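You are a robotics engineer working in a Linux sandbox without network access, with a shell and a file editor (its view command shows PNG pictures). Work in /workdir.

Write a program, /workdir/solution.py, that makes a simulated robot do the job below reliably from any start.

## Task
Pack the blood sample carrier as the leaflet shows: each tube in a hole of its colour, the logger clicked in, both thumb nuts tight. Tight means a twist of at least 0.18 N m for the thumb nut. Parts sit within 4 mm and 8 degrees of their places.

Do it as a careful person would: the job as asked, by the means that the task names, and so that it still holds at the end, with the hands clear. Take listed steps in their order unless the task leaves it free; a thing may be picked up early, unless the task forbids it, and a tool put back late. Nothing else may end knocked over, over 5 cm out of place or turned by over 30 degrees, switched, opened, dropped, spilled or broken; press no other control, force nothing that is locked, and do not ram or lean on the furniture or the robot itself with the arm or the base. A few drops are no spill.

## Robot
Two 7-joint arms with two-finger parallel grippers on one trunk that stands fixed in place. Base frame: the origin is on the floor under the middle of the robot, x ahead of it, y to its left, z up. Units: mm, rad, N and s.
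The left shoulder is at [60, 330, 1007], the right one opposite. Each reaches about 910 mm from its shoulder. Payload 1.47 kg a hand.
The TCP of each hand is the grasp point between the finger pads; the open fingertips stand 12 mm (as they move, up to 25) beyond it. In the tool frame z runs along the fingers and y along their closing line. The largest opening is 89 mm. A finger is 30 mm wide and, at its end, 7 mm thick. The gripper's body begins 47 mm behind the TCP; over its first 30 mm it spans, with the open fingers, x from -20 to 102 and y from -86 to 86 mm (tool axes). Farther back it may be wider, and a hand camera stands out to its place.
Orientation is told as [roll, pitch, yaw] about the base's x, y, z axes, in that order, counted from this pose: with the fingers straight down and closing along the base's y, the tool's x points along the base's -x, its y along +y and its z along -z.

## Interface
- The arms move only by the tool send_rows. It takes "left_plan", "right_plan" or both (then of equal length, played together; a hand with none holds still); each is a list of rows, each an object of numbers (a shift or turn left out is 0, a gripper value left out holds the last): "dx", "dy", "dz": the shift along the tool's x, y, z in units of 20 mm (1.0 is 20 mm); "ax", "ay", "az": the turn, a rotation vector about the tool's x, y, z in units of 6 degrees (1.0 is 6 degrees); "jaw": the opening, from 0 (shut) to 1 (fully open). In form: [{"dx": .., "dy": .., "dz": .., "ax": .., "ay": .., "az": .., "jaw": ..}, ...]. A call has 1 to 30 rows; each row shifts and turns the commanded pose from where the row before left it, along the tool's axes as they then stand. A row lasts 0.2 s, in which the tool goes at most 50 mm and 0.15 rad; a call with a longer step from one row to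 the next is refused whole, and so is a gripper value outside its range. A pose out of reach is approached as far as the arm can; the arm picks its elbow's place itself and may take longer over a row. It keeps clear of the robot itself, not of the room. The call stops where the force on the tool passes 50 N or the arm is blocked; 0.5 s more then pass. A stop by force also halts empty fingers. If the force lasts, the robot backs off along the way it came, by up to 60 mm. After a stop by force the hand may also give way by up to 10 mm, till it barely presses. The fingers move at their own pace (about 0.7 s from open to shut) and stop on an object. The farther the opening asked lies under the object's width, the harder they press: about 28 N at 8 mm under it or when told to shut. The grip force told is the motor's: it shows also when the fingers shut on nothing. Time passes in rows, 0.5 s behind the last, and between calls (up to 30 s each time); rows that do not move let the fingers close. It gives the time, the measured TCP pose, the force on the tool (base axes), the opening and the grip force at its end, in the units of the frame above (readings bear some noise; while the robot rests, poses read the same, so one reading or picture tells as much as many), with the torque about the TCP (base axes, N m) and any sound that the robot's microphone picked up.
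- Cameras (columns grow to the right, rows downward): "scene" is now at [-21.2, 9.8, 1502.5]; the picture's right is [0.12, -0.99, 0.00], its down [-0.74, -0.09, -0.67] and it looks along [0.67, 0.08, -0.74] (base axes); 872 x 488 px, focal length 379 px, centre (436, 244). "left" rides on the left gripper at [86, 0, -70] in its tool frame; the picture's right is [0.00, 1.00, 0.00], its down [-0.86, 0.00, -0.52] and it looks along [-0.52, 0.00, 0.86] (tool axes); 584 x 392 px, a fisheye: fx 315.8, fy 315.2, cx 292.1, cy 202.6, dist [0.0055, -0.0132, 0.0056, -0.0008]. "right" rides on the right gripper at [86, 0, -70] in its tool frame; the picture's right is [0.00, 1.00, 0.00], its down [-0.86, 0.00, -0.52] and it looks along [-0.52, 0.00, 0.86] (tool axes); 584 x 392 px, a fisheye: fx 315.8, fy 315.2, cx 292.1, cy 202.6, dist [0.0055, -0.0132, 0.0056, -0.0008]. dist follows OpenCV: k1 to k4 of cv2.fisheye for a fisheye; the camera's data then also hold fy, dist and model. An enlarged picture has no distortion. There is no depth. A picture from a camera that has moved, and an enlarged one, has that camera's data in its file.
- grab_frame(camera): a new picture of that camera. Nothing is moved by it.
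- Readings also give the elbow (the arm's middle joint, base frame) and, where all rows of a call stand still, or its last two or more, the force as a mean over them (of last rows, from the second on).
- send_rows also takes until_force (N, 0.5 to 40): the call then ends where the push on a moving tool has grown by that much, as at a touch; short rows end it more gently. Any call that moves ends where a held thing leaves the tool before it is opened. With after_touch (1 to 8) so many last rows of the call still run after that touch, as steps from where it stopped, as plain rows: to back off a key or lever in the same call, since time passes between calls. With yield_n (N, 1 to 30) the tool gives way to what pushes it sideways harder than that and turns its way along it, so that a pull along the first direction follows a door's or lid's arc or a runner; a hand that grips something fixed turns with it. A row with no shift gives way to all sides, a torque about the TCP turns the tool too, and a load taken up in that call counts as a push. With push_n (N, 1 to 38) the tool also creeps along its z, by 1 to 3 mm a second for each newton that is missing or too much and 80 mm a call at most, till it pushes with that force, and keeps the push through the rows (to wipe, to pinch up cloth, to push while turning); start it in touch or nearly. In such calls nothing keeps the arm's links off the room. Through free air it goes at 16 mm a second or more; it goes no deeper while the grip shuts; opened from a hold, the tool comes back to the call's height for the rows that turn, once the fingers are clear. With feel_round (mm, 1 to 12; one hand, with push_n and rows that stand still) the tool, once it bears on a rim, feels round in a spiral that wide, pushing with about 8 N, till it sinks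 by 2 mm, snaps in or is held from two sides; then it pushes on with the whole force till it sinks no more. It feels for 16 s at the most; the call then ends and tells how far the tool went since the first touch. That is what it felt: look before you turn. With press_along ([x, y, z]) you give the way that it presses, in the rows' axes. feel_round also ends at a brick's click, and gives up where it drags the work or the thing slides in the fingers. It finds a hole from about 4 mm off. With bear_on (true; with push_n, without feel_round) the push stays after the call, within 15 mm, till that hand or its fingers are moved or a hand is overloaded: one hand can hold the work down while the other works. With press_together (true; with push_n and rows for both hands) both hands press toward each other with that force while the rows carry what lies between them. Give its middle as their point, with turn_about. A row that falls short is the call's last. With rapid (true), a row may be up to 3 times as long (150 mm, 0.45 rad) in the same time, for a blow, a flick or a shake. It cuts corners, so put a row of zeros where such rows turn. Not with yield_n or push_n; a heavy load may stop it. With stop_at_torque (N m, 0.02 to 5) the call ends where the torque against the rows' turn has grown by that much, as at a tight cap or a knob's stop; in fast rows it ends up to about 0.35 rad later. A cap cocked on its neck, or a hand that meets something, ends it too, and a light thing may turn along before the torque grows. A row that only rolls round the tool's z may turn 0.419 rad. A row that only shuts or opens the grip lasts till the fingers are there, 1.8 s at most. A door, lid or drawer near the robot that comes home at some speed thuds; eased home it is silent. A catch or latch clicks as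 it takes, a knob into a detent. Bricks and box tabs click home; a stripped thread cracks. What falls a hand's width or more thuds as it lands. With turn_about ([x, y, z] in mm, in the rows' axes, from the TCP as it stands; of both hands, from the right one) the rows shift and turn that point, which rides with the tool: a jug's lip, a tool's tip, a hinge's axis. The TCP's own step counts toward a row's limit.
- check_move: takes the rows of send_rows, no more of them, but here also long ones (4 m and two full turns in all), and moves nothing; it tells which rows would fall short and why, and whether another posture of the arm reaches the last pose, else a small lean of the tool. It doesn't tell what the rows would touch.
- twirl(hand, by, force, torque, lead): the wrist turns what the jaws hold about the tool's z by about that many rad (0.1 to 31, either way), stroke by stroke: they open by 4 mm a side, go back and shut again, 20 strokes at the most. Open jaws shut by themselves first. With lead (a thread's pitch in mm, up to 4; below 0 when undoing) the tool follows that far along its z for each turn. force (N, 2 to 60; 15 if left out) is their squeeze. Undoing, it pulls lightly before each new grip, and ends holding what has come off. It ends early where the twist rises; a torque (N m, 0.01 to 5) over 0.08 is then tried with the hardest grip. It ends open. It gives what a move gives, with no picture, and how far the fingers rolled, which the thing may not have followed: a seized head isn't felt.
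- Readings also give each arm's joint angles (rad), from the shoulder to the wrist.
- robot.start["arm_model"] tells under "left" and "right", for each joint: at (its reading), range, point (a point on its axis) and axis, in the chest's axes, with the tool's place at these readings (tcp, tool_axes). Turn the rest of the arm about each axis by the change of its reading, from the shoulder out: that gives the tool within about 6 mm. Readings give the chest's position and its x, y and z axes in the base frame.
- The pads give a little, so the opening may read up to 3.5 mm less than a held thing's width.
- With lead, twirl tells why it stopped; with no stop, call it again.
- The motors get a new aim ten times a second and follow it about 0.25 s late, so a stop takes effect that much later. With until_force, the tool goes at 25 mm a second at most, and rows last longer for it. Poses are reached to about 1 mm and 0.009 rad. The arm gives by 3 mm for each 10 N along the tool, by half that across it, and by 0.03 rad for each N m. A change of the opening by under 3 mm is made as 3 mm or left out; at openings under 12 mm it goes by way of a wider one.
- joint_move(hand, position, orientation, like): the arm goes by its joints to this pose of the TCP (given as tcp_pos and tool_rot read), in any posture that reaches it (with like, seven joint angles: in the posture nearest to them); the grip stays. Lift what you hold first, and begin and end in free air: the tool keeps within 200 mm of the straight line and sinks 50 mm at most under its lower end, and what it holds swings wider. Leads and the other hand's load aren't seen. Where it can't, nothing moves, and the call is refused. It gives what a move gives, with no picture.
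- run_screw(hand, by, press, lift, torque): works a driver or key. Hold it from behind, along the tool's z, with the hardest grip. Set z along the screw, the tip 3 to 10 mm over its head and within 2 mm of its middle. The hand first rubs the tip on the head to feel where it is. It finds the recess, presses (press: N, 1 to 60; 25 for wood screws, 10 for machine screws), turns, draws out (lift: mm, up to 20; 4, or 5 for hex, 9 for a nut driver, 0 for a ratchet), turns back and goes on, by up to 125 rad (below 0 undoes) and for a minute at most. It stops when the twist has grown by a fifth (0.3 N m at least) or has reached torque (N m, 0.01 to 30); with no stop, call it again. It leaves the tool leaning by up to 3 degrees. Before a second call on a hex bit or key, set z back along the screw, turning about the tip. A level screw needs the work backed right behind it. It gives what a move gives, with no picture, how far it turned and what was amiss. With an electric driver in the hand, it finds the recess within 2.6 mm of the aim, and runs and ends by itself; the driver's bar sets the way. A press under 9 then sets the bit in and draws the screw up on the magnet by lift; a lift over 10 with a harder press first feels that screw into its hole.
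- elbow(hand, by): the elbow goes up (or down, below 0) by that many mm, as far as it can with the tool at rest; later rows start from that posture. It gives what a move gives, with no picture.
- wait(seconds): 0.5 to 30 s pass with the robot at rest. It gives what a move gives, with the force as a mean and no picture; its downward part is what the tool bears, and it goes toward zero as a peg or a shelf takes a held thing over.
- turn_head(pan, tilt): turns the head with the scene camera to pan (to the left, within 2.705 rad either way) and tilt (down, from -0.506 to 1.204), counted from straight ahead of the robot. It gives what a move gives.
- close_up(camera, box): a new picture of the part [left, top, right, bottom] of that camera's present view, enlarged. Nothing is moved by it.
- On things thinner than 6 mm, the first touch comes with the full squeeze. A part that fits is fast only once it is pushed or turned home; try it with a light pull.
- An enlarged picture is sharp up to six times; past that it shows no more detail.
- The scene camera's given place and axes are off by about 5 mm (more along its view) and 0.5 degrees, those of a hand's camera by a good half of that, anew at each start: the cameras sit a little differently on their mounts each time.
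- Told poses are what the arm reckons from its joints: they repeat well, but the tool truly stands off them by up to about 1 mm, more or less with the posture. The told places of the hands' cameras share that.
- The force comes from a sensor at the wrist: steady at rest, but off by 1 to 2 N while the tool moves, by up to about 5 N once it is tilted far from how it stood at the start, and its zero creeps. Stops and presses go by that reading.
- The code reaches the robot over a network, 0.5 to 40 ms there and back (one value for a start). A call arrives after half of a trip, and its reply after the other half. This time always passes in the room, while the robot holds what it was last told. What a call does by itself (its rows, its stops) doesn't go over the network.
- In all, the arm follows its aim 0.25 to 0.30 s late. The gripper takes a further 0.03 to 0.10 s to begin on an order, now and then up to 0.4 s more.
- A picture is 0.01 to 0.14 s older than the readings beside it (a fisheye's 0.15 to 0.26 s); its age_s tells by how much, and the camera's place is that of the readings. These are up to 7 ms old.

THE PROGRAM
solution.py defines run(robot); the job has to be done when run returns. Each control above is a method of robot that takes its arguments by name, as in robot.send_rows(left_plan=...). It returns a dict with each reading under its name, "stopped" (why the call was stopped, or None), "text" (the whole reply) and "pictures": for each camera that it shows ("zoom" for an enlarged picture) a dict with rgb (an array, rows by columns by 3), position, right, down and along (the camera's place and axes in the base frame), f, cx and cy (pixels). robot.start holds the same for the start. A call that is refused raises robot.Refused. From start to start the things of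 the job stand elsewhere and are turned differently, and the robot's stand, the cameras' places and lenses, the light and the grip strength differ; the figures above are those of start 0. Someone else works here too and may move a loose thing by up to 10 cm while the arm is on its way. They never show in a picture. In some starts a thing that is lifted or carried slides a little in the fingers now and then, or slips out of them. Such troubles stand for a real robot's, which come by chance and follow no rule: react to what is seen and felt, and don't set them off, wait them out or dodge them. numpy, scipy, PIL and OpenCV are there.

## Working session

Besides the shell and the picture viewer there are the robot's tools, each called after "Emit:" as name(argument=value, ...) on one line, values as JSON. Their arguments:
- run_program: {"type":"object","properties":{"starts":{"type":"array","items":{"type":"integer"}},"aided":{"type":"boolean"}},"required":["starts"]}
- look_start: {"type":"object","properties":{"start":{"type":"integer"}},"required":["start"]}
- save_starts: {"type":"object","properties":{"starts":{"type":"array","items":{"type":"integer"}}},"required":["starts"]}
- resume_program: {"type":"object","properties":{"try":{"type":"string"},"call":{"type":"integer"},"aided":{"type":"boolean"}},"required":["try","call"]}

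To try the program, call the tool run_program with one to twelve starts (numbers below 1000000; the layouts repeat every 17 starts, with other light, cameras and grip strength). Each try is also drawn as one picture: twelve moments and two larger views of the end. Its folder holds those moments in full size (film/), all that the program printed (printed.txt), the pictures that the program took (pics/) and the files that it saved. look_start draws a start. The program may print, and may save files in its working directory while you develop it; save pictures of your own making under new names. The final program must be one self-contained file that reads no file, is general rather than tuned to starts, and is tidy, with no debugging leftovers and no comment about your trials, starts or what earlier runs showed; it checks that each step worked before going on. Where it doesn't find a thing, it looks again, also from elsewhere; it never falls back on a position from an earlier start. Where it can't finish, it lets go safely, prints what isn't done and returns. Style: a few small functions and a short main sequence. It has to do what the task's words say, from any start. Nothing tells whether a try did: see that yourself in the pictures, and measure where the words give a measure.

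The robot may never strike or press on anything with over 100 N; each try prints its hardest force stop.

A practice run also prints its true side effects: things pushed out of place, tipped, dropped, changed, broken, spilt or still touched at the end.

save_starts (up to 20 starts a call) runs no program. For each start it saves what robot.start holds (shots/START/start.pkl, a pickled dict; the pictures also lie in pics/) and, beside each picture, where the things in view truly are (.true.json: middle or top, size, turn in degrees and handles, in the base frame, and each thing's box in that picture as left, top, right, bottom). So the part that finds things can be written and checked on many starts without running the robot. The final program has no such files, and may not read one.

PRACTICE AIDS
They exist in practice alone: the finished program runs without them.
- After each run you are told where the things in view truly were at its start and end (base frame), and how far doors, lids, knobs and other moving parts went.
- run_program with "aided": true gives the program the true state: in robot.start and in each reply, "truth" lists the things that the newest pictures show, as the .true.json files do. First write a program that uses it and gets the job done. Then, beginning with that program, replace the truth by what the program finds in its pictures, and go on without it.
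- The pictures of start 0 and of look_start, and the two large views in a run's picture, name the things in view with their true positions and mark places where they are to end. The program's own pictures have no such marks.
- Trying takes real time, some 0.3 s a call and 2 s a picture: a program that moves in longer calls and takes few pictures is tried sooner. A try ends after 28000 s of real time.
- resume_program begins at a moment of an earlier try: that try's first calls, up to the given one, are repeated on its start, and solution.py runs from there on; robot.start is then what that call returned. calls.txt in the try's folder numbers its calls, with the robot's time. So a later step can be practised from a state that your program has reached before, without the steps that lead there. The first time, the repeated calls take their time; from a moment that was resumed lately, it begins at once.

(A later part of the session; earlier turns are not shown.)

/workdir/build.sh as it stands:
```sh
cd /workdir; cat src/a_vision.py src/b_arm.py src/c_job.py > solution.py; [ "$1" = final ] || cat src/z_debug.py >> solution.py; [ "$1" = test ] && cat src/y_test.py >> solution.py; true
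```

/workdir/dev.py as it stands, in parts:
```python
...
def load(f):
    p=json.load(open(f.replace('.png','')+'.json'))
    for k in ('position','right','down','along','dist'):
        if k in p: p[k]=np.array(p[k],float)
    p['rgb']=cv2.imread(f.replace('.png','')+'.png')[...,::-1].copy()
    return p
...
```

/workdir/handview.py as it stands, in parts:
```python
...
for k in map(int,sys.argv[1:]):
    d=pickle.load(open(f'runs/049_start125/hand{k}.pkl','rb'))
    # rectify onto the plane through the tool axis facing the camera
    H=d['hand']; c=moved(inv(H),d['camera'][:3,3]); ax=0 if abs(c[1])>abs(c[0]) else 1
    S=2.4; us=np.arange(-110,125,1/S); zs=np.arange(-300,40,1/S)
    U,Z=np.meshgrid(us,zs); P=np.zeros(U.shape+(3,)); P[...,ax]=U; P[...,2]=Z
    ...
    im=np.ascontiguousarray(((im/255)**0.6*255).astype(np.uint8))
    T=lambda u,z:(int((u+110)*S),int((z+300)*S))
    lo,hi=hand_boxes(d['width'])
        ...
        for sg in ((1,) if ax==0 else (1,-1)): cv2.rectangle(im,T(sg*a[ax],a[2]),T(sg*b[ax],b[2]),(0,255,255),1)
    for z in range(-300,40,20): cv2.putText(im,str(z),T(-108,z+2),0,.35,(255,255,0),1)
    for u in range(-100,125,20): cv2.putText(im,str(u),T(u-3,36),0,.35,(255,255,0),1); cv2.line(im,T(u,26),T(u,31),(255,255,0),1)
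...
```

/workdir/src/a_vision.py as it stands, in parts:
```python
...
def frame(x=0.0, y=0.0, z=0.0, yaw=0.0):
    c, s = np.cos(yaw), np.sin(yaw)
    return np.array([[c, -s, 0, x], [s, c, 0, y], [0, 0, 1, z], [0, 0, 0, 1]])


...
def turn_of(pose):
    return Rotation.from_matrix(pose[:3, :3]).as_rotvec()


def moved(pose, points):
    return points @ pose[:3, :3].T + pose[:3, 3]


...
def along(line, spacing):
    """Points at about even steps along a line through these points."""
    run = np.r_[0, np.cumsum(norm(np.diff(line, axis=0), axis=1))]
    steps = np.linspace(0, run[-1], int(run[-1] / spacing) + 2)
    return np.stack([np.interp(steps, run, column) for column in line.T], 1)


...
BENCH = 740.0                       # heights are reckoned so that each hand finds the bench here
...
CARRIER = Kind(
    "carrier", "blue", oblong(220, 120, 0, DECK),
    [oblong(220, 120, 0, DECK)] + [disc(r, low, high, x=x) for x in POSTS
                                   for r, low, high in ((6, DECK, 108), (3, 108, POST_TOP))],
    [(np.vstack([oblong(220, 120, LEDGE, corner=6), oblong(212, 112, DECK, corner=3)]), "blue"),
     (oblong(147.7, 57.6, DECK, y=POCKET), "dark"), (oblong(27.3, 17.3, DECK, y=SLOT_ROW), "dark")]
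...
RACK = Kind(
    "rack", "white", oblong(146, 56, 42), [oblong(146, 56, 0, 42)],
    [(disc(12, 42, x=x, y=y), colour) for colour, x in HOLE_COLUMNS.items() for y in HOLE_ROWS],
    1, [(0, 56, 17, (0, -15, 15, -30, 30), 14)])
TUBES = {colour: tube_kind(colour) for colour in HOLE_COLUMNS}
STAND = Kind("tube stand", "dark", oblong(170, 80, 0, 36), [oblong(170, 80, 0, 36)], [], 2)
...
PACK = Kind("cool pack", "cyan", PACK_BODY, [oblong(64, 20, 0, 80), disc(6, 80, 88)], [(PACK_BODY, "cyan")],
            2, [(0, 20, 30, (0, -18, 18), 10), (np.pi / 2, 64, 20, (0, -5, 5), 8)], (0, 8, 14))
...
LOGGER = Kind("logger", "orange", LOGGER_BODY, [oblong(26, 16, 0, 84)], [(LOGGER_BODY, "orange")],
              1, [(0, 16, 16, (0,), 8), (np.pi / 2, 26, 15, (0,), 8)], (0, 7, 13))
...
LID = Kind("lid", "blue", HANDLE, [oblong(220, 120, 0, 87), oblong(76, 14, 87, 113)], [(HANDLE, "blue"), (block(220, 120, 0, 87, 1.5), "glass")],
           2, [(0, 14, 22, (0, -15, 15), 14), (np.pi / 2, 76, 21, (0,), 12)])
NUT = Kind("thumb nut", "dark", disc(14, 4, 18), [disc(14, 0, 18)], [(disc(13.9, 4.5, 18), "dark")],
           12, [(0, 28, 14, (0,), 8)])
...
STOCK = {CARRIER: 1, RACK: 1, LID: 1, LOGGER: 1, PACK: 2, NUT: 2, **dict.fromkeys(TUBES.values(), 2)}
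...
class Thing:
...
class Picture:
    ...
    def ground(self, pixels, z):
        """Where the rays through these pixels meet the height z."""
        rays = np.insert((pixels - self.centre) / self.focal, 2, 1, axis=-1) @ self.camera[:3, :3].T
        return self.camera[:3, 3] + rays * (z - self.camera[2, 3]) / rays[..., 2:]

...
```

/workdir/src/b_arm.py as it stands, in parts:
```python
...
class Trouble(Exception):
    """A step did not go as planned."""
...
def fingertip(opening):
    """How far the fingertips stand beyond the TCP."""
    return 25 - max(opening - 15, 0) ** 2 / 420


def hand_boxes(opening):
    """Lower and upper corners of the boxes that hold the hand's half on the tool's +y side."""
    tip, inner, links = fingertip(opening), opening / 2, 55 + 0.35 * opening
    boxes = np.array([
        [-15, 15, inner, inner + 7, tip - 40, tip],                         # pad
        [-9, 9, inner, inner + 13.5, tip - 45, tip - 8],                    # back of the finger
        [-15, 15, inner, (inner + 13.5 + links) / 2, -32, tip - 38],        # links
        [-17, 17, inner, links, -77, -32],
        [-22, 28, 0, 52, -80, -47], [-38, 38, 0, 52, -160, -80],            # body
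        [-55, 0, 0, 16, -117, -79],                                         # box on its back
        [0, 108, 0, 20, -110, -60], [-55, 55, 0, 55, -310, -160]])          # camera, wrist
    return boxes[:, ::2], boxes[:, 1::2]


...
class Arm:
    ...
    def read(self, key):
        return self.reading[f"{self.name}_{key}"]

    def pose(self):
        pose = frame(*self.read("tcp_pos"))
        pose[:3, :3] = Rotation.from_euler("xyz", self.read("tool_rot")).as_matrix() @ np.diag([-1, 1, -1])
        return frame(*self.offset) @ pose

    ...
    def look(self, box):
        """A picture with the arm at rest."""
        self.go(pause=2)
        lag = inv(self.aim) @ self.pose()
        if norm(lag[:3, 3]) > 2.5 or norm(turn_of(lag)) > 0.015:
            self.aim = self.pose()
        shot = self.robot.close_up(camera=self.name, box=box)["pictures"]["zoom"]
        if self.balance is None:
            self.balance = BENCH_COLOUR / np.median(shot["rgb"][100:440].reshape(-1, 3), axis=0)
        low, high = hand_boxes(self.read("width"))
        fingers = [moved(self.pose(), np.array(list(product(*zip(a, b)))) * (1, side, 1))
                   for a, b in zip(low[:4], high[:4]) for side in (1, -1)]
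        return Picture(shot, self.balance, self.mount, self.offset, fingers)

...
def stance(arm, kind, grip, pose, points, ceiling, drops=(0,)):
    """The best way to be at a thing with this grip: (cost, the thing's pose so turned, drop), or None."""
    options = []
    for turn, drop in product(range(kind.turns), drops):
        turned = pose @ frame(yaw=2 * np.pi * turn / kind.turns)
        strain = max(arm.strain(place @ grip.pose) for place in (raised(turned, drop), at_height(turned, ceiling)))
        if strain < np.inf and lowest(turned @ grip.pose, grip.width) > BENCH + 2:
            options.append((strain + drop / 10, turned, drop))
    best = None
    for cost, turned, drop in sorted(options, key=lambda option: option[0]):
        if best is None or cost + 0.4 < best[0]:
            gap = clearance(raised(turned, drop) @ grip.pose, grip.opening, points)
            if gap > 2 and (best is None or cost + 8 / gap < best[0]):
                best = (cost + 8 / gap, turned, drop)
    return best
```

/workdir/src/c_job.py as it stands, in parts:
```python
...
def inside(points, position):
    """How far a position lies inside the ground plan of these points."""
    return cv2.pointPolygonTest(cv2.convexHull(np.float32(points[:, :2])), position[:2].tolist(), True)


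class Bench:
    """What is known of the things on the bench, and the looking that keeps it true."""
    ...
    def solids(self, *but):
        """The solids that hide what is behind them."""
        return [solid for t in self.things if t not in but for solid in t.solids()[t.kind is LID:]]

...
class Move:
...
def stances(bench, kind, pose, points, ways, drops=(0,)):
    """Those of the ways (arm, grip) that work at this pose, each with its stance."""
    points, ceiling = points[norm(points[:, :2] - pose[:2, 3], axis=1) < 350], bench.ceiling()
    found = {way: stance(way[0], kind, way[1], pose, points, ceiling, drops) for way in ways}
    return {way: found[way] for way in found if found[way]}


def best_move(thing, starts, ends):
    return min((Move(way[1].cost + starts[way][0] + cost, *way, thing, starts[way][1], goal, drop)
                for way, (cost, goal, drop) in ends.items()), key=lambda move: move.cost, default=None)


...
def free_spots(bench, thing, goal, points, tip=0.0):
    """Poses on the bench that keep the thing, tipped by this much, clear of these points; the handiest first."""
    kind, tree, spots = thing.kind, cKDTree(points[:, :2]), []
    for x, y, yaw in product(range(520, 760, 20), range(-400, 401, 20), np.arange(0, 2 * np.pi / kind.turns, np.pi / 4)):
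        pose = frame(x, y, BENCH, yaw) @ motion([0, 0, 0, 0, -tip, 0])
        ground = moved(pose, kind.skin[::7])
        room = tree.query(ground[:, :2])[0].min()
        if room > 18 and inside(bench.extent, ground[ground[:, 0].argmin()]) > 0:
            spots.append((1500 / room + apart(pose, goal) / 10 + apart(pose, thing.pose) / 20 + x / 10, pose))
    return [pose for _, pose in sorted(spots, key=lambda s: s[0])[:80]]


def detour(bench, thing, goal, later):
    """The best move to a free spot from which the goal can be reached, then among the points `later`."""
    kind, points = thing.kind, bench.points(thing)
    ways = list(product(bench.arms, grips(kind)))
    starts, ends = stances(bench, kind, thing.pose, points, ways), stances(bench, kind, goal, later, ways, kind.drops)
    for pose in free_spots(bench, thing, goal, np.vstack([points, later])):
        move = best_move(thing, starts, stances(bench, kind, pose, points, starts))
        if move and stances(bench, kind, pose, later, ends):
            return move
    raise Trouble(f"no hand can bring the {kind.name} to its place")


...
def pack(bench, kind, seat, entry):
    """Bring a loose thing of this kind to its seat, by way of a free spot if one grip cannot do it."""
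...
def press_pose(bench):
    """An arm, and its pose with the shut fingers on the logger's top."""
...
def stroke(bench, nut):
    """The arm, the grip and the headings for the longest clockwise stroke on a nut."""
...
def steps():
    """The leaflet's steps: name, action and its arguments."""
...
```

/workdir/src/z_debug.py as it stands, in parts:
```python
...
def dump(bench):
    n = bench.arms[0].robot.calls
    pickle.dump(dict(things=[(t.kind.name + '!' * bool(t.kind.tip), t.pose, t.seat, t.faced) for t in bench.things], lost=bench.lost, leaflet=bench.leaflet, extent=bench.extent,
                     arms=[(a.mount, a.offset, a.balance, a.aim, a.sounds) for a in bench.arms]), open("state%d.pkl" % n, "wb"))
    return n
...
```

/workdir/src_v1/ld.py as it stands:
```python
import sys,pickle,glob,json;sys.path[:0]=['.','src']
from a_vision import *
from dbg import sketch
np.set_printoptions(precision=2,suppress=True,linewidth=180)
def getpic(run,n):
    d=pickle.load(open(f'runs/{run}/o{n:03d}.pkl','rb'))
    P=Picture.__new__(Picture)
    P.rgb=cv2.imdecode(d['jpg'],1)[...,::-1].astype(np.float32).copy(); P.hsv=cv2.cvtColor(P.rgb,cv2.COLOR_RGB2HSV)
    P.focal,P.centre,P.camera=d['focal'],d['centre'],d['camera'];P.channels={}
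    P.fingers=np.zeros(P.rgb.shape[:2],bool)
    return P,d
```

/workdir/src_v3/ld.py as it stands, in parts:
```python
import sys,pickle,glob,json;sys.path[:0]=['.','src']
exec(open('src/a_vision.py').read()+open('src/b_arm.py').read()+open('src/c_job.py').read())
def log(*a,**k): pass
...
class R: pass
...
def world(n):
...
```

```bash
cd /workdir && cut -c1-200 runs/054_start126/log.txt | grep -v "^survey\|gap" | head -90
```

```text
topple 0.13 
== cool pack left 0.13 width 64 lean 5.00 drop 0 [0.2 0.7 0.5 1.3 -0.5 0.9 0.6] 
  at cool pack 0.91 0.98 <545.6 -107.2 740.0|0.0 -0.0 160.9> #1
  at cool pack 0.91 0.93 <545.7 -107.3 740.0|0.0 -0.0 160.8> #2
  gripped 64.00 25.70 <-0.3 0.1 0.3|0.1 -0.2 -0.1> 
topple 0.03 
== logger left 0.03 width 26 lean 5.00 drop 0 [-0.2 0.9 1.0 1.5 -0.4 1.0 -1.1] 
  at logger 0.97 1.00 <581.6 130.5 740.0|0.0 0.0 114.7> #3
  at logger 0.86 1.00 <581.8 130.4 740.0|0.0 0.0 114.7> #4
  gripped 26.10 24.50 <0.2 0.1 -0.0|-0.0 0.1 0.2> 
##### put in a cool pack 398 
  candidate logger 1.57 0.88 <576.1 127.9 740.0|0.0 0.0 25.4> 
found logger 1.57 0.88 <576.1 127.9 740.0|0.0 0.0 25.4> 
  candidate logger 1.57 0.77 <577.0 127.7 740.0|-0.0 0.0 25.2> 
  candidate logger 1.57 0.67 <576.1 128.1 740.0|0.0 0.0 25.7> 
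  candidate cool pack 0 0.94 <566.8 -181.7 740.0|0.0 0.0 112.5> 
  candidate cool pack 1.57 0.89 <544.3 -109.4 740.0|0.0 -0.0 70.3> 
found cool pack 1.57 0.89 <544.3 -109.4 740.0|0.0 -0.0 70.3> 
  candidate cool pack 1.57 0.62 <541.5 -109.0 740.0|0.0 -0.0 69.6> 
recover <600.0 0.0 740.0|0.0 0.0 180.0> <600.0 0.0 740.0|0.0 -90.0 0.0> 
== cool pack left 4.51 width 64 lean 20.00 drop 0 [-0.5 0.0 0.1 1.7 0.1 1.2 -0.4] 
  at cool pack 0.77 1.00 <544.2 -108.3 740.0|-0.0 0.0 70.3> #9
  at cool pack 0.75 1.00 <545.4 -106.1 740.0|-0.0 0.0 70.3> #10
  gripped 64.00 27.00 <0.1 -0.3 -0.5|0.1 0.0 -0.0> 
recover <580.0 260.0 740.0|-100.8 -41.8 -100.8> <580.0 260.0 740.0|-100.8 -41.8 -100.8> 
== cool pack left 4.61 width 64 lean 40.00 drop 0 [0.6 0.4 0.0 1.9 -0.3 0.6 0.9] 
  at cool pack 0.97 1.00 <602.6 0.3 740.0|-0.0 -0.0 -180.0> #11
  at cool pack 0.79 1.00 <602.4 0.3 740.0|0.0 0.0 180.0> #12
  gripped 64.00 25.20 <-0.1 -0.2 -0.1|-0.1 -0.2 0.1> 
  candidate cool pack 0 0.94 <566.9 -181.4 740.0|0.0 0.0 112.6> 
  candidate cool pack 0 0.90 <587.1 267.6 740.0|-0.0 0.0 135.2> 
found cool pack 0 0.90 <587.1 267.6 740.0|-0.0 0.0 135.2> 
  candidate cool pack 0 0.90 <566.3 -180.7 740.0|-0.0 -0.0 112.5> 
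  candidate cool pack 0 0.87 <586.5 268.2 740.0|-0.0 -0.0 135.1> 
== cool pack left 4.01 width 64 lean 20.00 drop 14 [-0.1 0.0 -0.3 1.7 0.1 1.2 -0.4] 
  at cool pack 1.00 1.00 <586.3 268.2 740.0|-0.0 0.0 -45.0> #17
  at cool pack 1.00 1.00 <586.3 268.1 740.0|-0.0 0.0 -45.0> #18
  gripped 64.00 26.50 <0.7 0.6 0.6|-0.0 0.1 0.3> 
  held 0.94 0.73 <0.5 -0.7 -0.7|0.3 -0.6 -0.1> carrier 0.96 0.56 <696.7 -25.5 740.0|-0.0 -0.0 -108.9> #19
  placed 1.00 0.64 <-0.6 0.3 1.0|0.2 -0.2 -0.6> #20
##### put in a cool pack 514 
== cool pack right 1.78 width 64 lean 10.00 drop 0 [-0.9 0.1 0.6 1.7 0.0 1.2 -0.4] 
  at cool pack 1.00 1.00 <566.4 -181.4 740.0|-0.0 0.0 -67.6> #21
  at cool pack 0.95 1.00 <566.8 -181.5 740.0|-0.0 0.0 -67.6> #22
  gripped 64.00 26.50 <0.3 -0.0 0.0|-0.0 -0.2 0.2> 
  held 0.92 0.75 <0.7 -0.2 -0.6|0.0 -0.9 -0.1> carrier 0.83 0.43 <697.0 -25.4 740.0|-0.0 -0.0 -108.9> #23
  placed 1.00 0.61 <-0.5 0.7 1.0|0.1 -0.0 0.4> #24
##### put in the logger 546 
recover <580.0 200.0 740.0|0.0 0.0 90.0> <580.0 200.0 740.0|35.2 -84.9 35.2> 
== logger left 2.60 width 26 lean 0.00 drop 0 [-0.4 0.0 0.0 1.7 0.1 1.2 -0.4] 
  at logger 0.86 1.00 <571.6 125.8 740.0|0.0 -0.0 25.4> #25
  at logger 0.88 1.00 <574.7 127.4 740.0|0.0 -0.0 25.4> #26
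  gripped 26.10 24.40 <0.4 -0.0 -0.0|-0.1 0.0 0.1> 
recover <600.0 220.0 740.0|35.2 -84.9 35.2> <600.0 220.0 740.0|35.2 -84.9 35.2> 
== logger left 4.40 width 26 lean 30.00 drop 0 [0.1 0.2 0.0 1.9 -0.0 1.0 1.7] 
  at logger 0.99 1.00 <580.7 202.5 740.0|-0.0 0.0 90.3> #27
  at logger 0.85 1.00 <580.8 201.9 740.0|-0.0 0.0 90.3> #28
  gripped 26.10 24.80 <-0.1 -0.9 0.3|-0.1 -0.0 0.1> 
  candidate logger 0 0.93 <594.2 213.9 740.0|-0.0 0.0 135.9> 
found logger 0 0.93 <594.2 213.9 740.0|-0.0 0.0 135.9> 
  candidate logger 0 0.90 <593.5 214.1 740.0|0.0 -0.0 134.1> 
face 0.87 1.00 1.00 #33
== logger right 5.31 width 26 lean 25.00 drop 13 [-0.7 0.1 0.4 1.7 0.1 1.2 -0.4] 
  at logger 1.00 1.00 <594.0 214.4 740.0|-0.0 -0.0 -44.8> #34
  at logger 1.00 1.00 <593.9 214.4 740.0|-0.0 0.0 -44.8> #35
  gripped 26.10 25.90 <0.5 -0.2 -0.0|0.0 0.2 0.2> 
  held 0.86 0.62 <0.3 -0.3 -0.5|0.1 -0.4 0.1> carrier 0.94 0.33 <697.2 -25.4 740.0|-0.0 -0.0 -108.8> #36
  placed 0.98 0.78 <0.1 0.3 1.5|0.2 0.1 1.3> #37
##### click the logger in 650 
   >> 893.30 ['heard: snap'] 
pressed [0.5 0.5 -0.3] [-0.4, 0.6, 1.1] snap <739.4 -33.7 863.2|-176.5 -23.2 -15.4> 
```

```bash
cd /workdir && cat > src/stats.py <<'E'
from ld import *
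def plan(t): return along(np.vstack([r:=cv2.convexHull(np.float32(t.solids()[0][:,:2]))[:,0],r[:1]]),2)
for n in range(17):
    b=world(n); T=[t for t in b.things if not t.kind.base]
    gaps=sorted((cKDTree(plan(a)).query(plan(c))[0].min(),a.kind.name[:5],c.kind.name[:5]) for i,a in enumerate(T) for c in T[:i])
    foot=b.leaflet[b.leaflet[:,2]==BENCH]; lg=min(cKDTree(foot[:,:2]).query(plan(t))[0].min() for t in T)
    f=lambda t:"%4.0f %4.0f %4.0f"%(*t.pose[:2,3],np.degrees(turn_of(t.pose)[2]))
    print(n,'|'.join(f(t) for t in T if t.kind in (CARRIER,RACK,LID,STAND,LOGGER)),'L %.0f %.0f %.0f'%(foot[:,0].mean(),foot[:,1].mean(),lg),'xmin %.0f'%min(plan(t)[:,0].min() for t in T),[(round(g[0]),g[1],g[2]) for g in gaps[:2]])
E
python3 src/stats.py
```

```text
0  732  102 -106| 687  485  174| 676 -179  -95| 578   92 -103| 712  328   91 L 884 51 49 xmin 512 [(18, 'tube ', 'carri'), (29, 'cool ', 'lid')]
1  702  -89  -95| 598  179  -78| 691 -401  109| 618   59  -79| 704  140   90 L 859 -45 64 xmin 533 [(23, 'tube ', 'rack'), (30, 'tube ', 'carri')]
2  696   58    3| 576  285  -90| 724 -228 -109| 675  196 -126| 686  369   75 L 840 212 30 xmin 511 [(22, 'tube ', 'rack'), (38, 'thumb', 'cool ')]
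3  714    9  -95| 594  365  112| 743 -261 -100| 636  182  -91| 718  271  101 L 871 -2 52 xmin 541 [(22, 'tube ', 'rack'), (34, 'thumb', 'thumb')]
4  665  -26  -84| 551  216   82| 676 -331   95| 527   38  -93| 744  271   65 L 879 40 75 xmin 505 [(39, 'cool ', 'lid'), (41, 'thumb', 'cool ')]
5  710    8  -80| 550  278  -80| 685 -394  167| 587  110 -102| 690  272   92 L 872 -105 75 xmin 510 [(37, 'logge', 'carri'), (41, 'thumb', 'logge')]
6  682   46  -90| 560  250 -109| 696 -279   98| 519   83  -82| 726  282   53 L 868 -10 48 xmin 509 [(23, 'thumb', 'carri'), (35, 'tube ', 'carri')]
7  697  -26 -109| 579  245   86| 678 -330   85| 582  130  -65| 734  234   97 L 857 -29 68 xmin 511 [(22, 'cool ', 'cool '), (26, 'logge', 'rack')]
8  612  -96  -91| 732   83 -174| 775 -351    0| 575  131  -81| 670  224   83 L 868 63 60 xmin 501 [(27, 'tube ', 'rack'), (28, 'thumb', 'carri')]
9  696  102  -69| 564  403 -108| 722 -181  -78| 562  183  -59| 703  348  116 L 880 16 88 xmin 515 [(26, 'logge', 'carri'), (29, 'tube ', 'carri')]
10  719  -94 -102| 603  176  111| 690 -330   23| 597   52  -91| 737  159   80 L 888 -77 74 xmin 516 [(22, 'lid', 'carri'), (33, 'logge', 'rack')]
11  675 -106  -89| 579  150  -92| 650 -356   91| 558   -3  -91| 683  158   98 L 850 -21 114 xmin 517 [(21, 'cool ', 'lid'), (25, 'tube ', 'rack')]
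12  660   27  -91| 549  295  -91| 753 -288  148| 563  147  -75| 676  278  101 L 884 98 78 xmin 508 [(28, 'logge', 'carri'), (37, 'thumb', 'carri')]
13  697  -50  116| 575  196  107| 747 -318  -94| 556    7 -113| 704  211  104 L 867 -69 31 xmin 515 [(21, 'cool ', 'lid'), (27, 'logge', 'carri')]
14  675   87  -92| 640  327   63| 663 -157  -88| 525   61 -111| 760  326   88 L 833 218 33 xmin 513 [(20, 'lid', 'carri'), (25, 'tube ', 'rack')]
15  730  -61 -107| 609  286   86| 753 -349  170| 530   76 -108| 732  239  111 L 883 -27 61 xmin 519 [(27, 'tube ', 'rack'), (29, 'cool ', 'carri')]
16  725   94  -99| 564  338   72| 757 -190   89| 579  186  -83| 716  330   83 L 869 207 47 xmin 515 [(19, 'cool ', 'lid'), (36, 'tube ', 'carri')]
```

```bash
cd /workdir && cat > src/plan3.py <<'E'
from ld import *
import time
def plan(t): return along(np.vstack([r:=cv2.convexHull(np.float32(t.solids()[0][:,:2]))[:,0],r[:1]]),3)
def rworld(seed):
    g=np.random.default_rng(seed); U=g.uniform; rad=np.radians
    r=R(); r.start=pickle.load(open('shots/0/start.pkl','rb'))
    while True:
        b=Bench(r); fx,fy,sl=U(835,890),U(-110,220),U(-.15,.15)
        b.leaflet=np.array([(fx+sl*(y-fy)+.2*z,y,BENCH+z) for z in range(0,300,12) for y in np.arange(fy-225,fy+225,12)])
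        foot=cKDTree(b.leaflet[b.leaflet[:,2]==BENCH][:,:2]); cy=U(-110,110)
        yaw=lambda c,s,p: rad(c+U(-s,s)) if U()<p else U(-np.pi,np.pi)
        pm=lambda: g.choice([-90,90])
        spec=[(CARRIER,lambda:(U(610,735),cy,yaw(-90,22,.8))),(STAND,lambda:(U(665,765),cy+U(210,330),yaw(90,35,.9))),
              (LID,lambda:(U(650,775),U(-410,-150),yaw(pm(),22,.65))),(RACK,lambda:(U(545,640) if U()<.8 else U(545,740),cy+U(170,390),yaw(pm(),25,.8))),
              (LOGGER,lambda:(U(515,680),cy+U(-20,220),rad(-90+U(-36,36))))]
        spec+=2*[(PACK,lambda:(U(515,630),U(-500,-20),yaw(0,0,0)) if U()<.8 else (U(515,810),U(-400,130),yaw(0,0,0)))]
        spec+=2*[(NUT,lambda:(U(520,620),U(-330,160),0) if U()<.7 else (U(520,800),U(-330,235),0))]
        ok=True
        for k,f in spec:
            for _ in range(200):
                x,y,a=f(); t=Thing(k,frame(x,y,BENCH,a),faced=True); p=plan(t)
                if p[:,0].min()>500 and p[:,0].max()<850 and foot.query(p)[0].min()>30 and all(cKDTree(plan(o)).query(p)[0].min()>19 and inside(o.solids()[0],t.pose[:3,3])<0 and inside(t.solids()[0],o.pose[:3,3])<0 for o in b.things): b.things.append(t); break
            else: ok=False; break
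        if ok: break
    b.carrier=b.things[0]; st=b.things[1]
    for (i,j),c in zip(product((-60,-20,20,60),(19,-19)),['yellow','purple','purple','green','green','red','red','yellow']):
        b.things.append(Thing(TUBES[c],st.pose@frame(i,j,6)))
    b.extent=np.vstack([t.solids()[0] for t in b.things if t.kind is not STAND])
    return b
Arm.look=lambda *a:None
def sim(n):
    b=rworld(n); out=[]; t0=time.time(); bad=False
    def pick(bench,m): bench.things.remove(m.thing); out.append(f"{m.thing.kind.name.split()[-1][:3]}{m.arm.name[0]}{np.degrees(np.arccos(-m.grip.pose[2,2])):.0f}/{m.cost:.0f}") if m.cost>7 else 0
    def set_down(bench,m,pose): m.thing.pose=pose; bench.things.append(m.thing); out.append(f"{m.thing.kind.name.split()[-1][:3]}->")
    def insert(bench,m,entry): m.thing.seat=inv(bench.carrier.pose)@m.goal; m.thing.pose=m.goal; bench.things.append(m.thing)
    pack.__globals__.update(pick=pick,set_down=set_down,insert=insert,sits=lambda *a:1)
    for name,action,*args in list(steps())[1:]:
        try:
            if action is screw_down:
                nut=next(t for t in b.things if t.kind is NUT and t.seat is not None and abs(t.seat[0,3]-args[0])<1); arm,g,h=stroke(b,nut)
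                if h[0]-h[-1]<1.4: out.append(f"S{np.degrees(np.arccos(-g.pose[2,2])):.0f}:{np.degrees(h[0]-h[-1]):.0f}")
            elif action is click_home: press_pose(b)
            else: action(b,*args)
        except Trouble as e:
            out.append('!!'+name+': '+str(e)[:12]); bad=True
            c=b.carrier.pose; out.append("C(%.0f %.0f %.0f)"%(*c[:2,3],np.degrees(turn_of(c)[2]))); pickle.dump([(t.kind.name,t.pose,t.seat) for t in b.things],open(f'/tmp/bad{n}.pkl','wb')); break
    print(n,'BAD' if bad else 'ok',' '.join(out),flush=True)
if __name__=='__main__':
    for n in (range(int(sys.argv[1]),int(sys.argv[2])) if sys.argv[1]!='-' else map(int,sys.argv[2:])): sim(n)
E
(OMP_NUM_THREADS=1 timeout 560 python3 src/plan3.py 0 90 > p3a.txt 2>&1 &  OMP_NUM_THREADS=1 timeout 560 python3 src/plan3.py 90 180 > p3b.txt 2>&1; wait); cat p3a.txt p3b.txt | grep -c ok; cat p3a.txt p3b.txt | grep -v " ok"
```

```text
177
5 BAD nut-> !!put on a thumb nut: no hand can  C(617 -47 -94)
30 BAD nut-> !!put in the rack: no hand can  C(708 20 -62)
160 BAD !!put in the rack: no hand can  C(689 31 -96)
```

```bash
cd /workdir && cat > src/showbad.py <<'E'
from ld import *
K={k.name:k for k in [*STOCK,STAND]}; ims=[]
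for n in sys.argv[1:]:
    im=np.full((420,520,3),255,np.uint8); T=lambda p:np.int32(np.stack([260-p[:,1]*.5,(900-p[:,0])*.5+100],1))
    import plan3; b=plan3.rworld(int(n)); cv2.polylines(im,[T(b.leaflet[b.leaflet[:,2]==BENCH])],False,(0,0,0),1)
    for name,pose,seat in pickle.load(open(f'/tmp/bad{n}.pkl','rb')):
        t=Thing(K[name],pose)
        for s in t.solids(): cv2.polylines(im,[cv2.convexHull(T(s))],True,(200,0,0) if seat is None else (0,150,0),1)
        if not t.kind.base and seat is None: cv2.putText(im,name[:4],tuple(map(int,T(pose[:3,3][None])[0])),0,.35,(0,0,255),1); print(n,name,pose[:2,3].round(),np.degrees(turn_of(pose)[2]).round(),end='; ')
    print(); ims.append(im[80:330])
cv2.imwrite('m.png',np.hstack(ims))
E
python3 src/showbad.py 5 30 160; cat p3a.txt p3b.txt | grep " ok" | grep "/\|S" | cut -c1-100 | head -50
```

```text
5 carrier [617. -47.] -94.0; 5 tube stand [688. 215.] 143.0; 5 thumb nut [ 740. -100.] 30.0; 
30 carrier [708.  20.] -62.0; 30 tube stand [676. 278.] 73.0; 30 lid [ 669. -255.] -24.0; 30 rack [582. 295.] 78.0; 30 logger [534.  37.] -55.0; 30 cool pack [610. -66.] 63.0; 30 cool pack [534. -42.] 159.0; 30 thumb nut [599. 159.] 0.0; 30 thumb nut [ 740. -160.] 60.0; 
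160 carrier [689.  31.] -96.0; 160 tube stand [666. 299.] 85.0; 160 lid [ 670. -341.] 78.0; 160 rack [568. 294.] 93.0; 160 logger [529.  86.] -86.0; 160 cool pack [ 536. -451.] -45.0; 160 cool pack [ 552. -265.] 153.0; 160 thumb nut [ 575. -111.] 0.0; 160 thumb nut [548.  -9.] 0.0; 
8 ok pacr25/7
23 ok rac-> racr30/8
65 ok racr15/7
89 ok racr20/8
100 ok racl35/8
114 ok pacr30/8
142 ok racl45/7 rac->
146 ok pacr30/7
168 ok pacr30/8
176 ok pacr25/8
```

View /workdir/m.png

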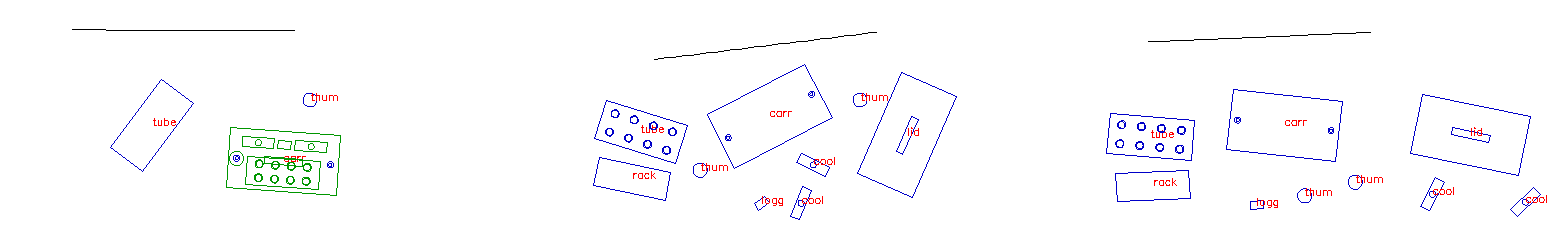

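```bash
cd /workdir && python3 dropt.py 045_start125 75 1 0 '
L, R = bench.arms
def jm(arm, pose):
    ang = Rotation.from_matrix(pose[:3, :3] @ np.diag([-1, 1, -1])).as_euler("xyz")
    arm.call("joint_move", hand=arm.name, position=pose[:3, 3].tolist(), orientation=ang.tolist()); arm.aim = arm.pose()
bench.park(L); bench.park(R)
P = frame(500, 170, 1000)
L.go(P @ tool(0, 0), jaw=70)
jm(R, R.viewpoint(np.array([500, 170, 1035]), 330, tool(np.pi / 2, 1.91)))
for k, (h, j) in enumerate(((0, 70), (np.pi / 2, 70), (np.pi / 2, 24), (np.pi / 2, 44), (0, 24), (np.pi / 2, 0))):
    L.go(P @ tool(h, 0), jaw=j); L.go(pause=4)
    pic = R.look([190, 40, 394, 244]); log("hand", L.pose(), pic=pic)
    pickle.dump(dict(hand=L.pose(), width=L.read("width"), camera=pic.camera, focal=pic.focal, centre=pic.centre, rgb=pic.rgb), open("hand%d.pkl" % k, "wb"))
return'
```

```text
(no output)
```

Emit:
resume_program(try="045_start125", call=75)

```text
start 125: the program ran to its end; ended at 142 s after 28 calls; force stops 0; side effects: none; picture: runs/055_start125/film.png
truly, at the start (base frame, mm): sample carrier middle [682.0, 46.0, 803.0], turned -90.0 degrees; white tube rack middle [560.0, 250.0, 761.0], turned -109.0 degrees; carrier lid middle [696.0, -279.0, 796.0], turned 98.0 degrees; purple sample tube middle [698.0, 278.0, 788.0], turned -127.0 degrees; purple sample tube middle [705.0, 223.0, 788.0], turned -127.0 degrees; red sample tube middle [747.0, 342.0, 788.0], turned -77.0 degrees; red sample tube middle [753.0, 287.0, 788.0], turned -77.0 degrees; yellow sample tube middle [674.0, 246.0, 788.0], turned -152.0 degrees; yellow sample tube middle [777.0, 319.0, 788.0], turned -152.0 degrees; green sample tube middle [723.0, 310.0, 788.0], turned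 -102.0 degrees; green sample tube middle [729.0, 255.0, 788.0], turned -102.0 degrees; cool pack middle [544.0, -175.0, 784.0], turned 120.0 degrees; cool pack middle [806.0, 4.0, 784.0], turned 96.0 degrees; temperature logger middle [519.0, 83.0, 782.0], turned -82.0 degrees; thumb nut middle [570.0, 33.0, 749.0], turned -115.0 degrees; thumb nut middle [779.0, 122.0, 749.0], turned -122.0 degrees
truly, at the end (base frame, mm): sample carrier middle [682.0, 46.0, 803.0], turned -90.0 degrees; white tube rack middle [560.0, 250.0, 761.0], turned -109.0 degrees; carrier lid middle [696.0, -279.0, 796.0], turned 98.0 degrees; purple sample tube middle [698.0, 278.0, 788.0], turned -127.0 degrees; purple sample tube middle [705.0, 223.0, 788.0], turned -127.0 degrees; red sample tube middle [747.0, 342.0, 788.0], turned -77.0 degrees; red sample tube middle [753.0, 287.0, 788.0], turned -77.0 degrees; yellow sample tube middle [674.0, 246.0, 788.0], turned -152.0 degrees; yellow sample tube middle [777.0, 319.0, 788.0], turned -152.0 degrees; green sample tube middle [723.0, 310.0, 788.0], turned -102.0 degrees; green sample tube middle [729.0, 255.0, 788.0], turned -102.0 degrees; cool pack middle [544.0, -175.0, 784.0], turned 120.0 degrees; cool pack middle [806.0, 4.0, 784.0], turned 96.0 degrees; temperature logger middle [519.0, 83.0, 782.0], turned -82.0 degrees; thumb nut middle [570.0, 33.0, 749.0], turned -115.0 degrees; thumb nut middle [779.0, 122.0, 749.0], turned -122.0 degrees
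```

```bash
cd /workdir && sed -i 's/049_start125/055_start125/; s/S=2.4; us=np.arange(-110,125,1\/S); zs=np.arange(-300,40,1\/S)/S=3.4; U0,U1=(-45,45) if ax==0 else (-15,95); us=np.arange(U0,U1,1\/S); zs=np.arange(-100,40,1\/S)/; s/int((u+110)\*S),int((z+300)\*S)/int((u-U0)*S),int((z+100)*S)/; s/T(-108,z+2)/T(U0+1,z+2)/' handview.py && python3 handview.py 0 4 1 3 2
```

```text
0 camera in tool [  1. 327. -37.] 70.0
4 camera in tool [  0. 327. -37.] 24.0
1 camera in tool [-327.    2.  -35.] 70.0
3 camera in tool [-327.    2.  -35.] 44.0
2 camera in tool [-327.    2.  -35.] 24.0
```

View /workdir/m.png

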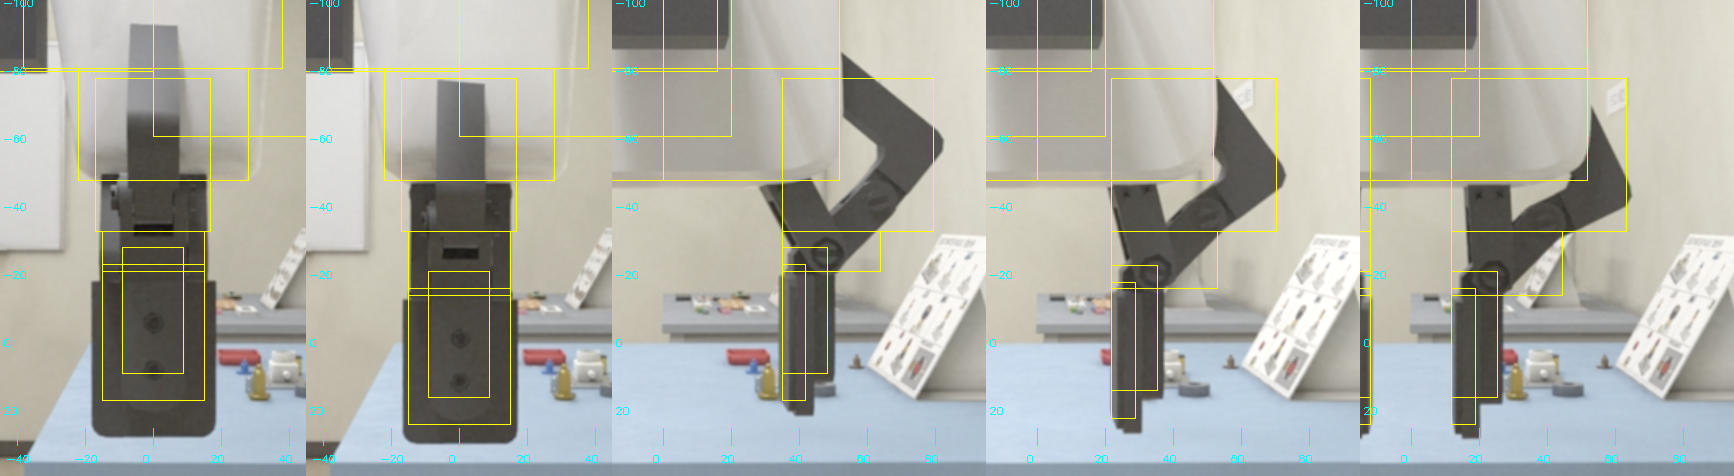

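```bash
cd /workdir && cat > ed.py <<'E'
def edit(p, *pairs):
    s=open(p).read()
    for a,b in pairs:
        assert s.count(a)==1,(a,s.count(a))
        s=s.replace(a,b)
    open(p,'w').write(s)
E
python3 - <<'E'
from ed import edit
edit('src/b_arm.py',
("""    tip, inner, links = fingertip(opening), opening / 2, 55 + 0.35 * opening
""","""    tip, inner = fingertip(opening), opening / 2
    ys, zs = np.linspace((inner + 14, tip - 37), (56 + 0.35 * opening, -32 - 0.35 * opening), 4).T
"""),
("""        [-15, 15, inner, (inner + 13.5 + links) / 2, -32, tip - 38],        # links
        [-17, 17, inner, links, -77, -32],
""","""        *([-x, x, inner, y, -80, z] for x, y, z in zip((14, 12, 7), ys[1:], zs)),   # slanting links
"""),
("for a, b in zip(low[:4], high[:4]) for side","for a, b in zip(low[:5], high[:5]) for side"))
edit('src/ld.py',("zip(low[:4], high[:4])","zip(low[:5], high[:5])"))
edit('src/a_vision.py',("(0, -15, 15, -30, 30), 14)","(0, -15, 15, -30, 30, -55, 55), 14)"))
edit('src/c_job.py',
("""        ground = moved(pose, kind.skin[::7])
        room = tree.query(ground[:, :2])[0].min()
        if room > 18 and inside(bench.extent, ground[ground[:, 0].argmin()]) > 0:
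""","""        room = tree.query(moved(pose, kind.skin[::7])[:, :2])[0].min()
        if room > 18 and inside(bench.extent, (pose @ kind.centre)[:3, 3]) > 14:
"""),
("""    for pose in free_spots(bench, thing, goal, np.vstack([points, later])):
        move = best_move(thing, starts, stances(bench, kind, pose, points, starts))
        if move and stances(bench, kind, pose, later, ends):
            return move
    raise Trouble(f"no hand can bring the {kind.name} to its place")
""","""    options = []
    for rank, pose in enumerate(free_spots(bench, thing, goal, np.vstack([points, later]))):
        move = best_move(thing, starts, stances(bench, kind, pose, points, starts)) if len(options) < 12 else None
        if move and (onward := best_move(thing, stances(bench, kind, pose, later, ends), ends)):
            options.append((move.cost + onward.cost + rank / 10, move))
    if not options:
        raise Trouble(f"no hand can bring the {kind.name} to its place")
    return min(options, key=lambda option: option[0])[1]
"""),
("""    return min((Move(way[1].cost + starts[way][0] + cost, *way, thing, starts[way][1], goal, drop)
                for way, (cost, goal, drop) in ends.items()), key=lambda move: move.cost, default=None)""",
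"""    return min((Move(way[1].cost + starts[way][0] + cost, *way, thing, starts[way][1], goal, drop)
                for way, (cost, goal, drop) in ends.items() if way in starts), key=lambda move: move.cost, default=None)"""))
E
OMP_NUM_THREADS=1 python3 src/plan3.py - 5 30 160 142; (OMP_NUM_THREADS=1 timeout 520 python3 src/plan3.py 180 280 > p3a.txt 2>&1 &  OMP_NUM_THREADS=1 timeout 520 python3 src/plan3.py 280 380 > p3b.txt 2>&1; wait); cat p3a.txt p3b.txt | grep -c ok; cat p3a.txt p3b.txt | grep -v " ok"
```

```text
5 ok nut->
30 ok nut-> rac->
160 ok 
142 ok 
199
353 BAD !!put in the rack: no hand can  C(731 53 -112)
```

```bash
cd /workdir && ls && cat build.sh && wc -l src/*.py | tail -30
```

```text
base.py
build.sh
carr.pkl
dev.py
dropt.py
ed.py
fitdev.py
g1.py
g2.py
g3.py
handview.py
kin.py
lay.png
lay.py
lay.txt
log.txt
m.png
m2.png
mont.py
p3a.txt
p3b.txt
pics
rep.sh
resume.py
runs
shots
solution.py
spy.txt
src
src_v1
src_v2
src_v3
start0
cd /workdir; cat src/a_vision.py src/b_arm.py src/c_job.py > solution.py; [ "$1" = final ] || cat src/z_debug.py >> solution.py; [ "$1" = test ] && cat src/y_test.py >> solution.py; true
   335 src/a_vision.py
   234 src/b_arm.py
   616 src/c_job.py
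    22 src/col.py
    11 src/dbg.py
    32 src/ld.py
   184 src/phys.py
    97 src/plan0.py
    18 src/plan1.py
    27 src/plan2.py
    49 src/plan3.py
    11 src/showbad.py
     8 src/stats.py
    15 src/t2.py
    25 src/t3.py
    13 src/t4.py
    23 src/t_spot.py
    40 src/y_test.py
    86 src/z_debug.py
  1846 total
```

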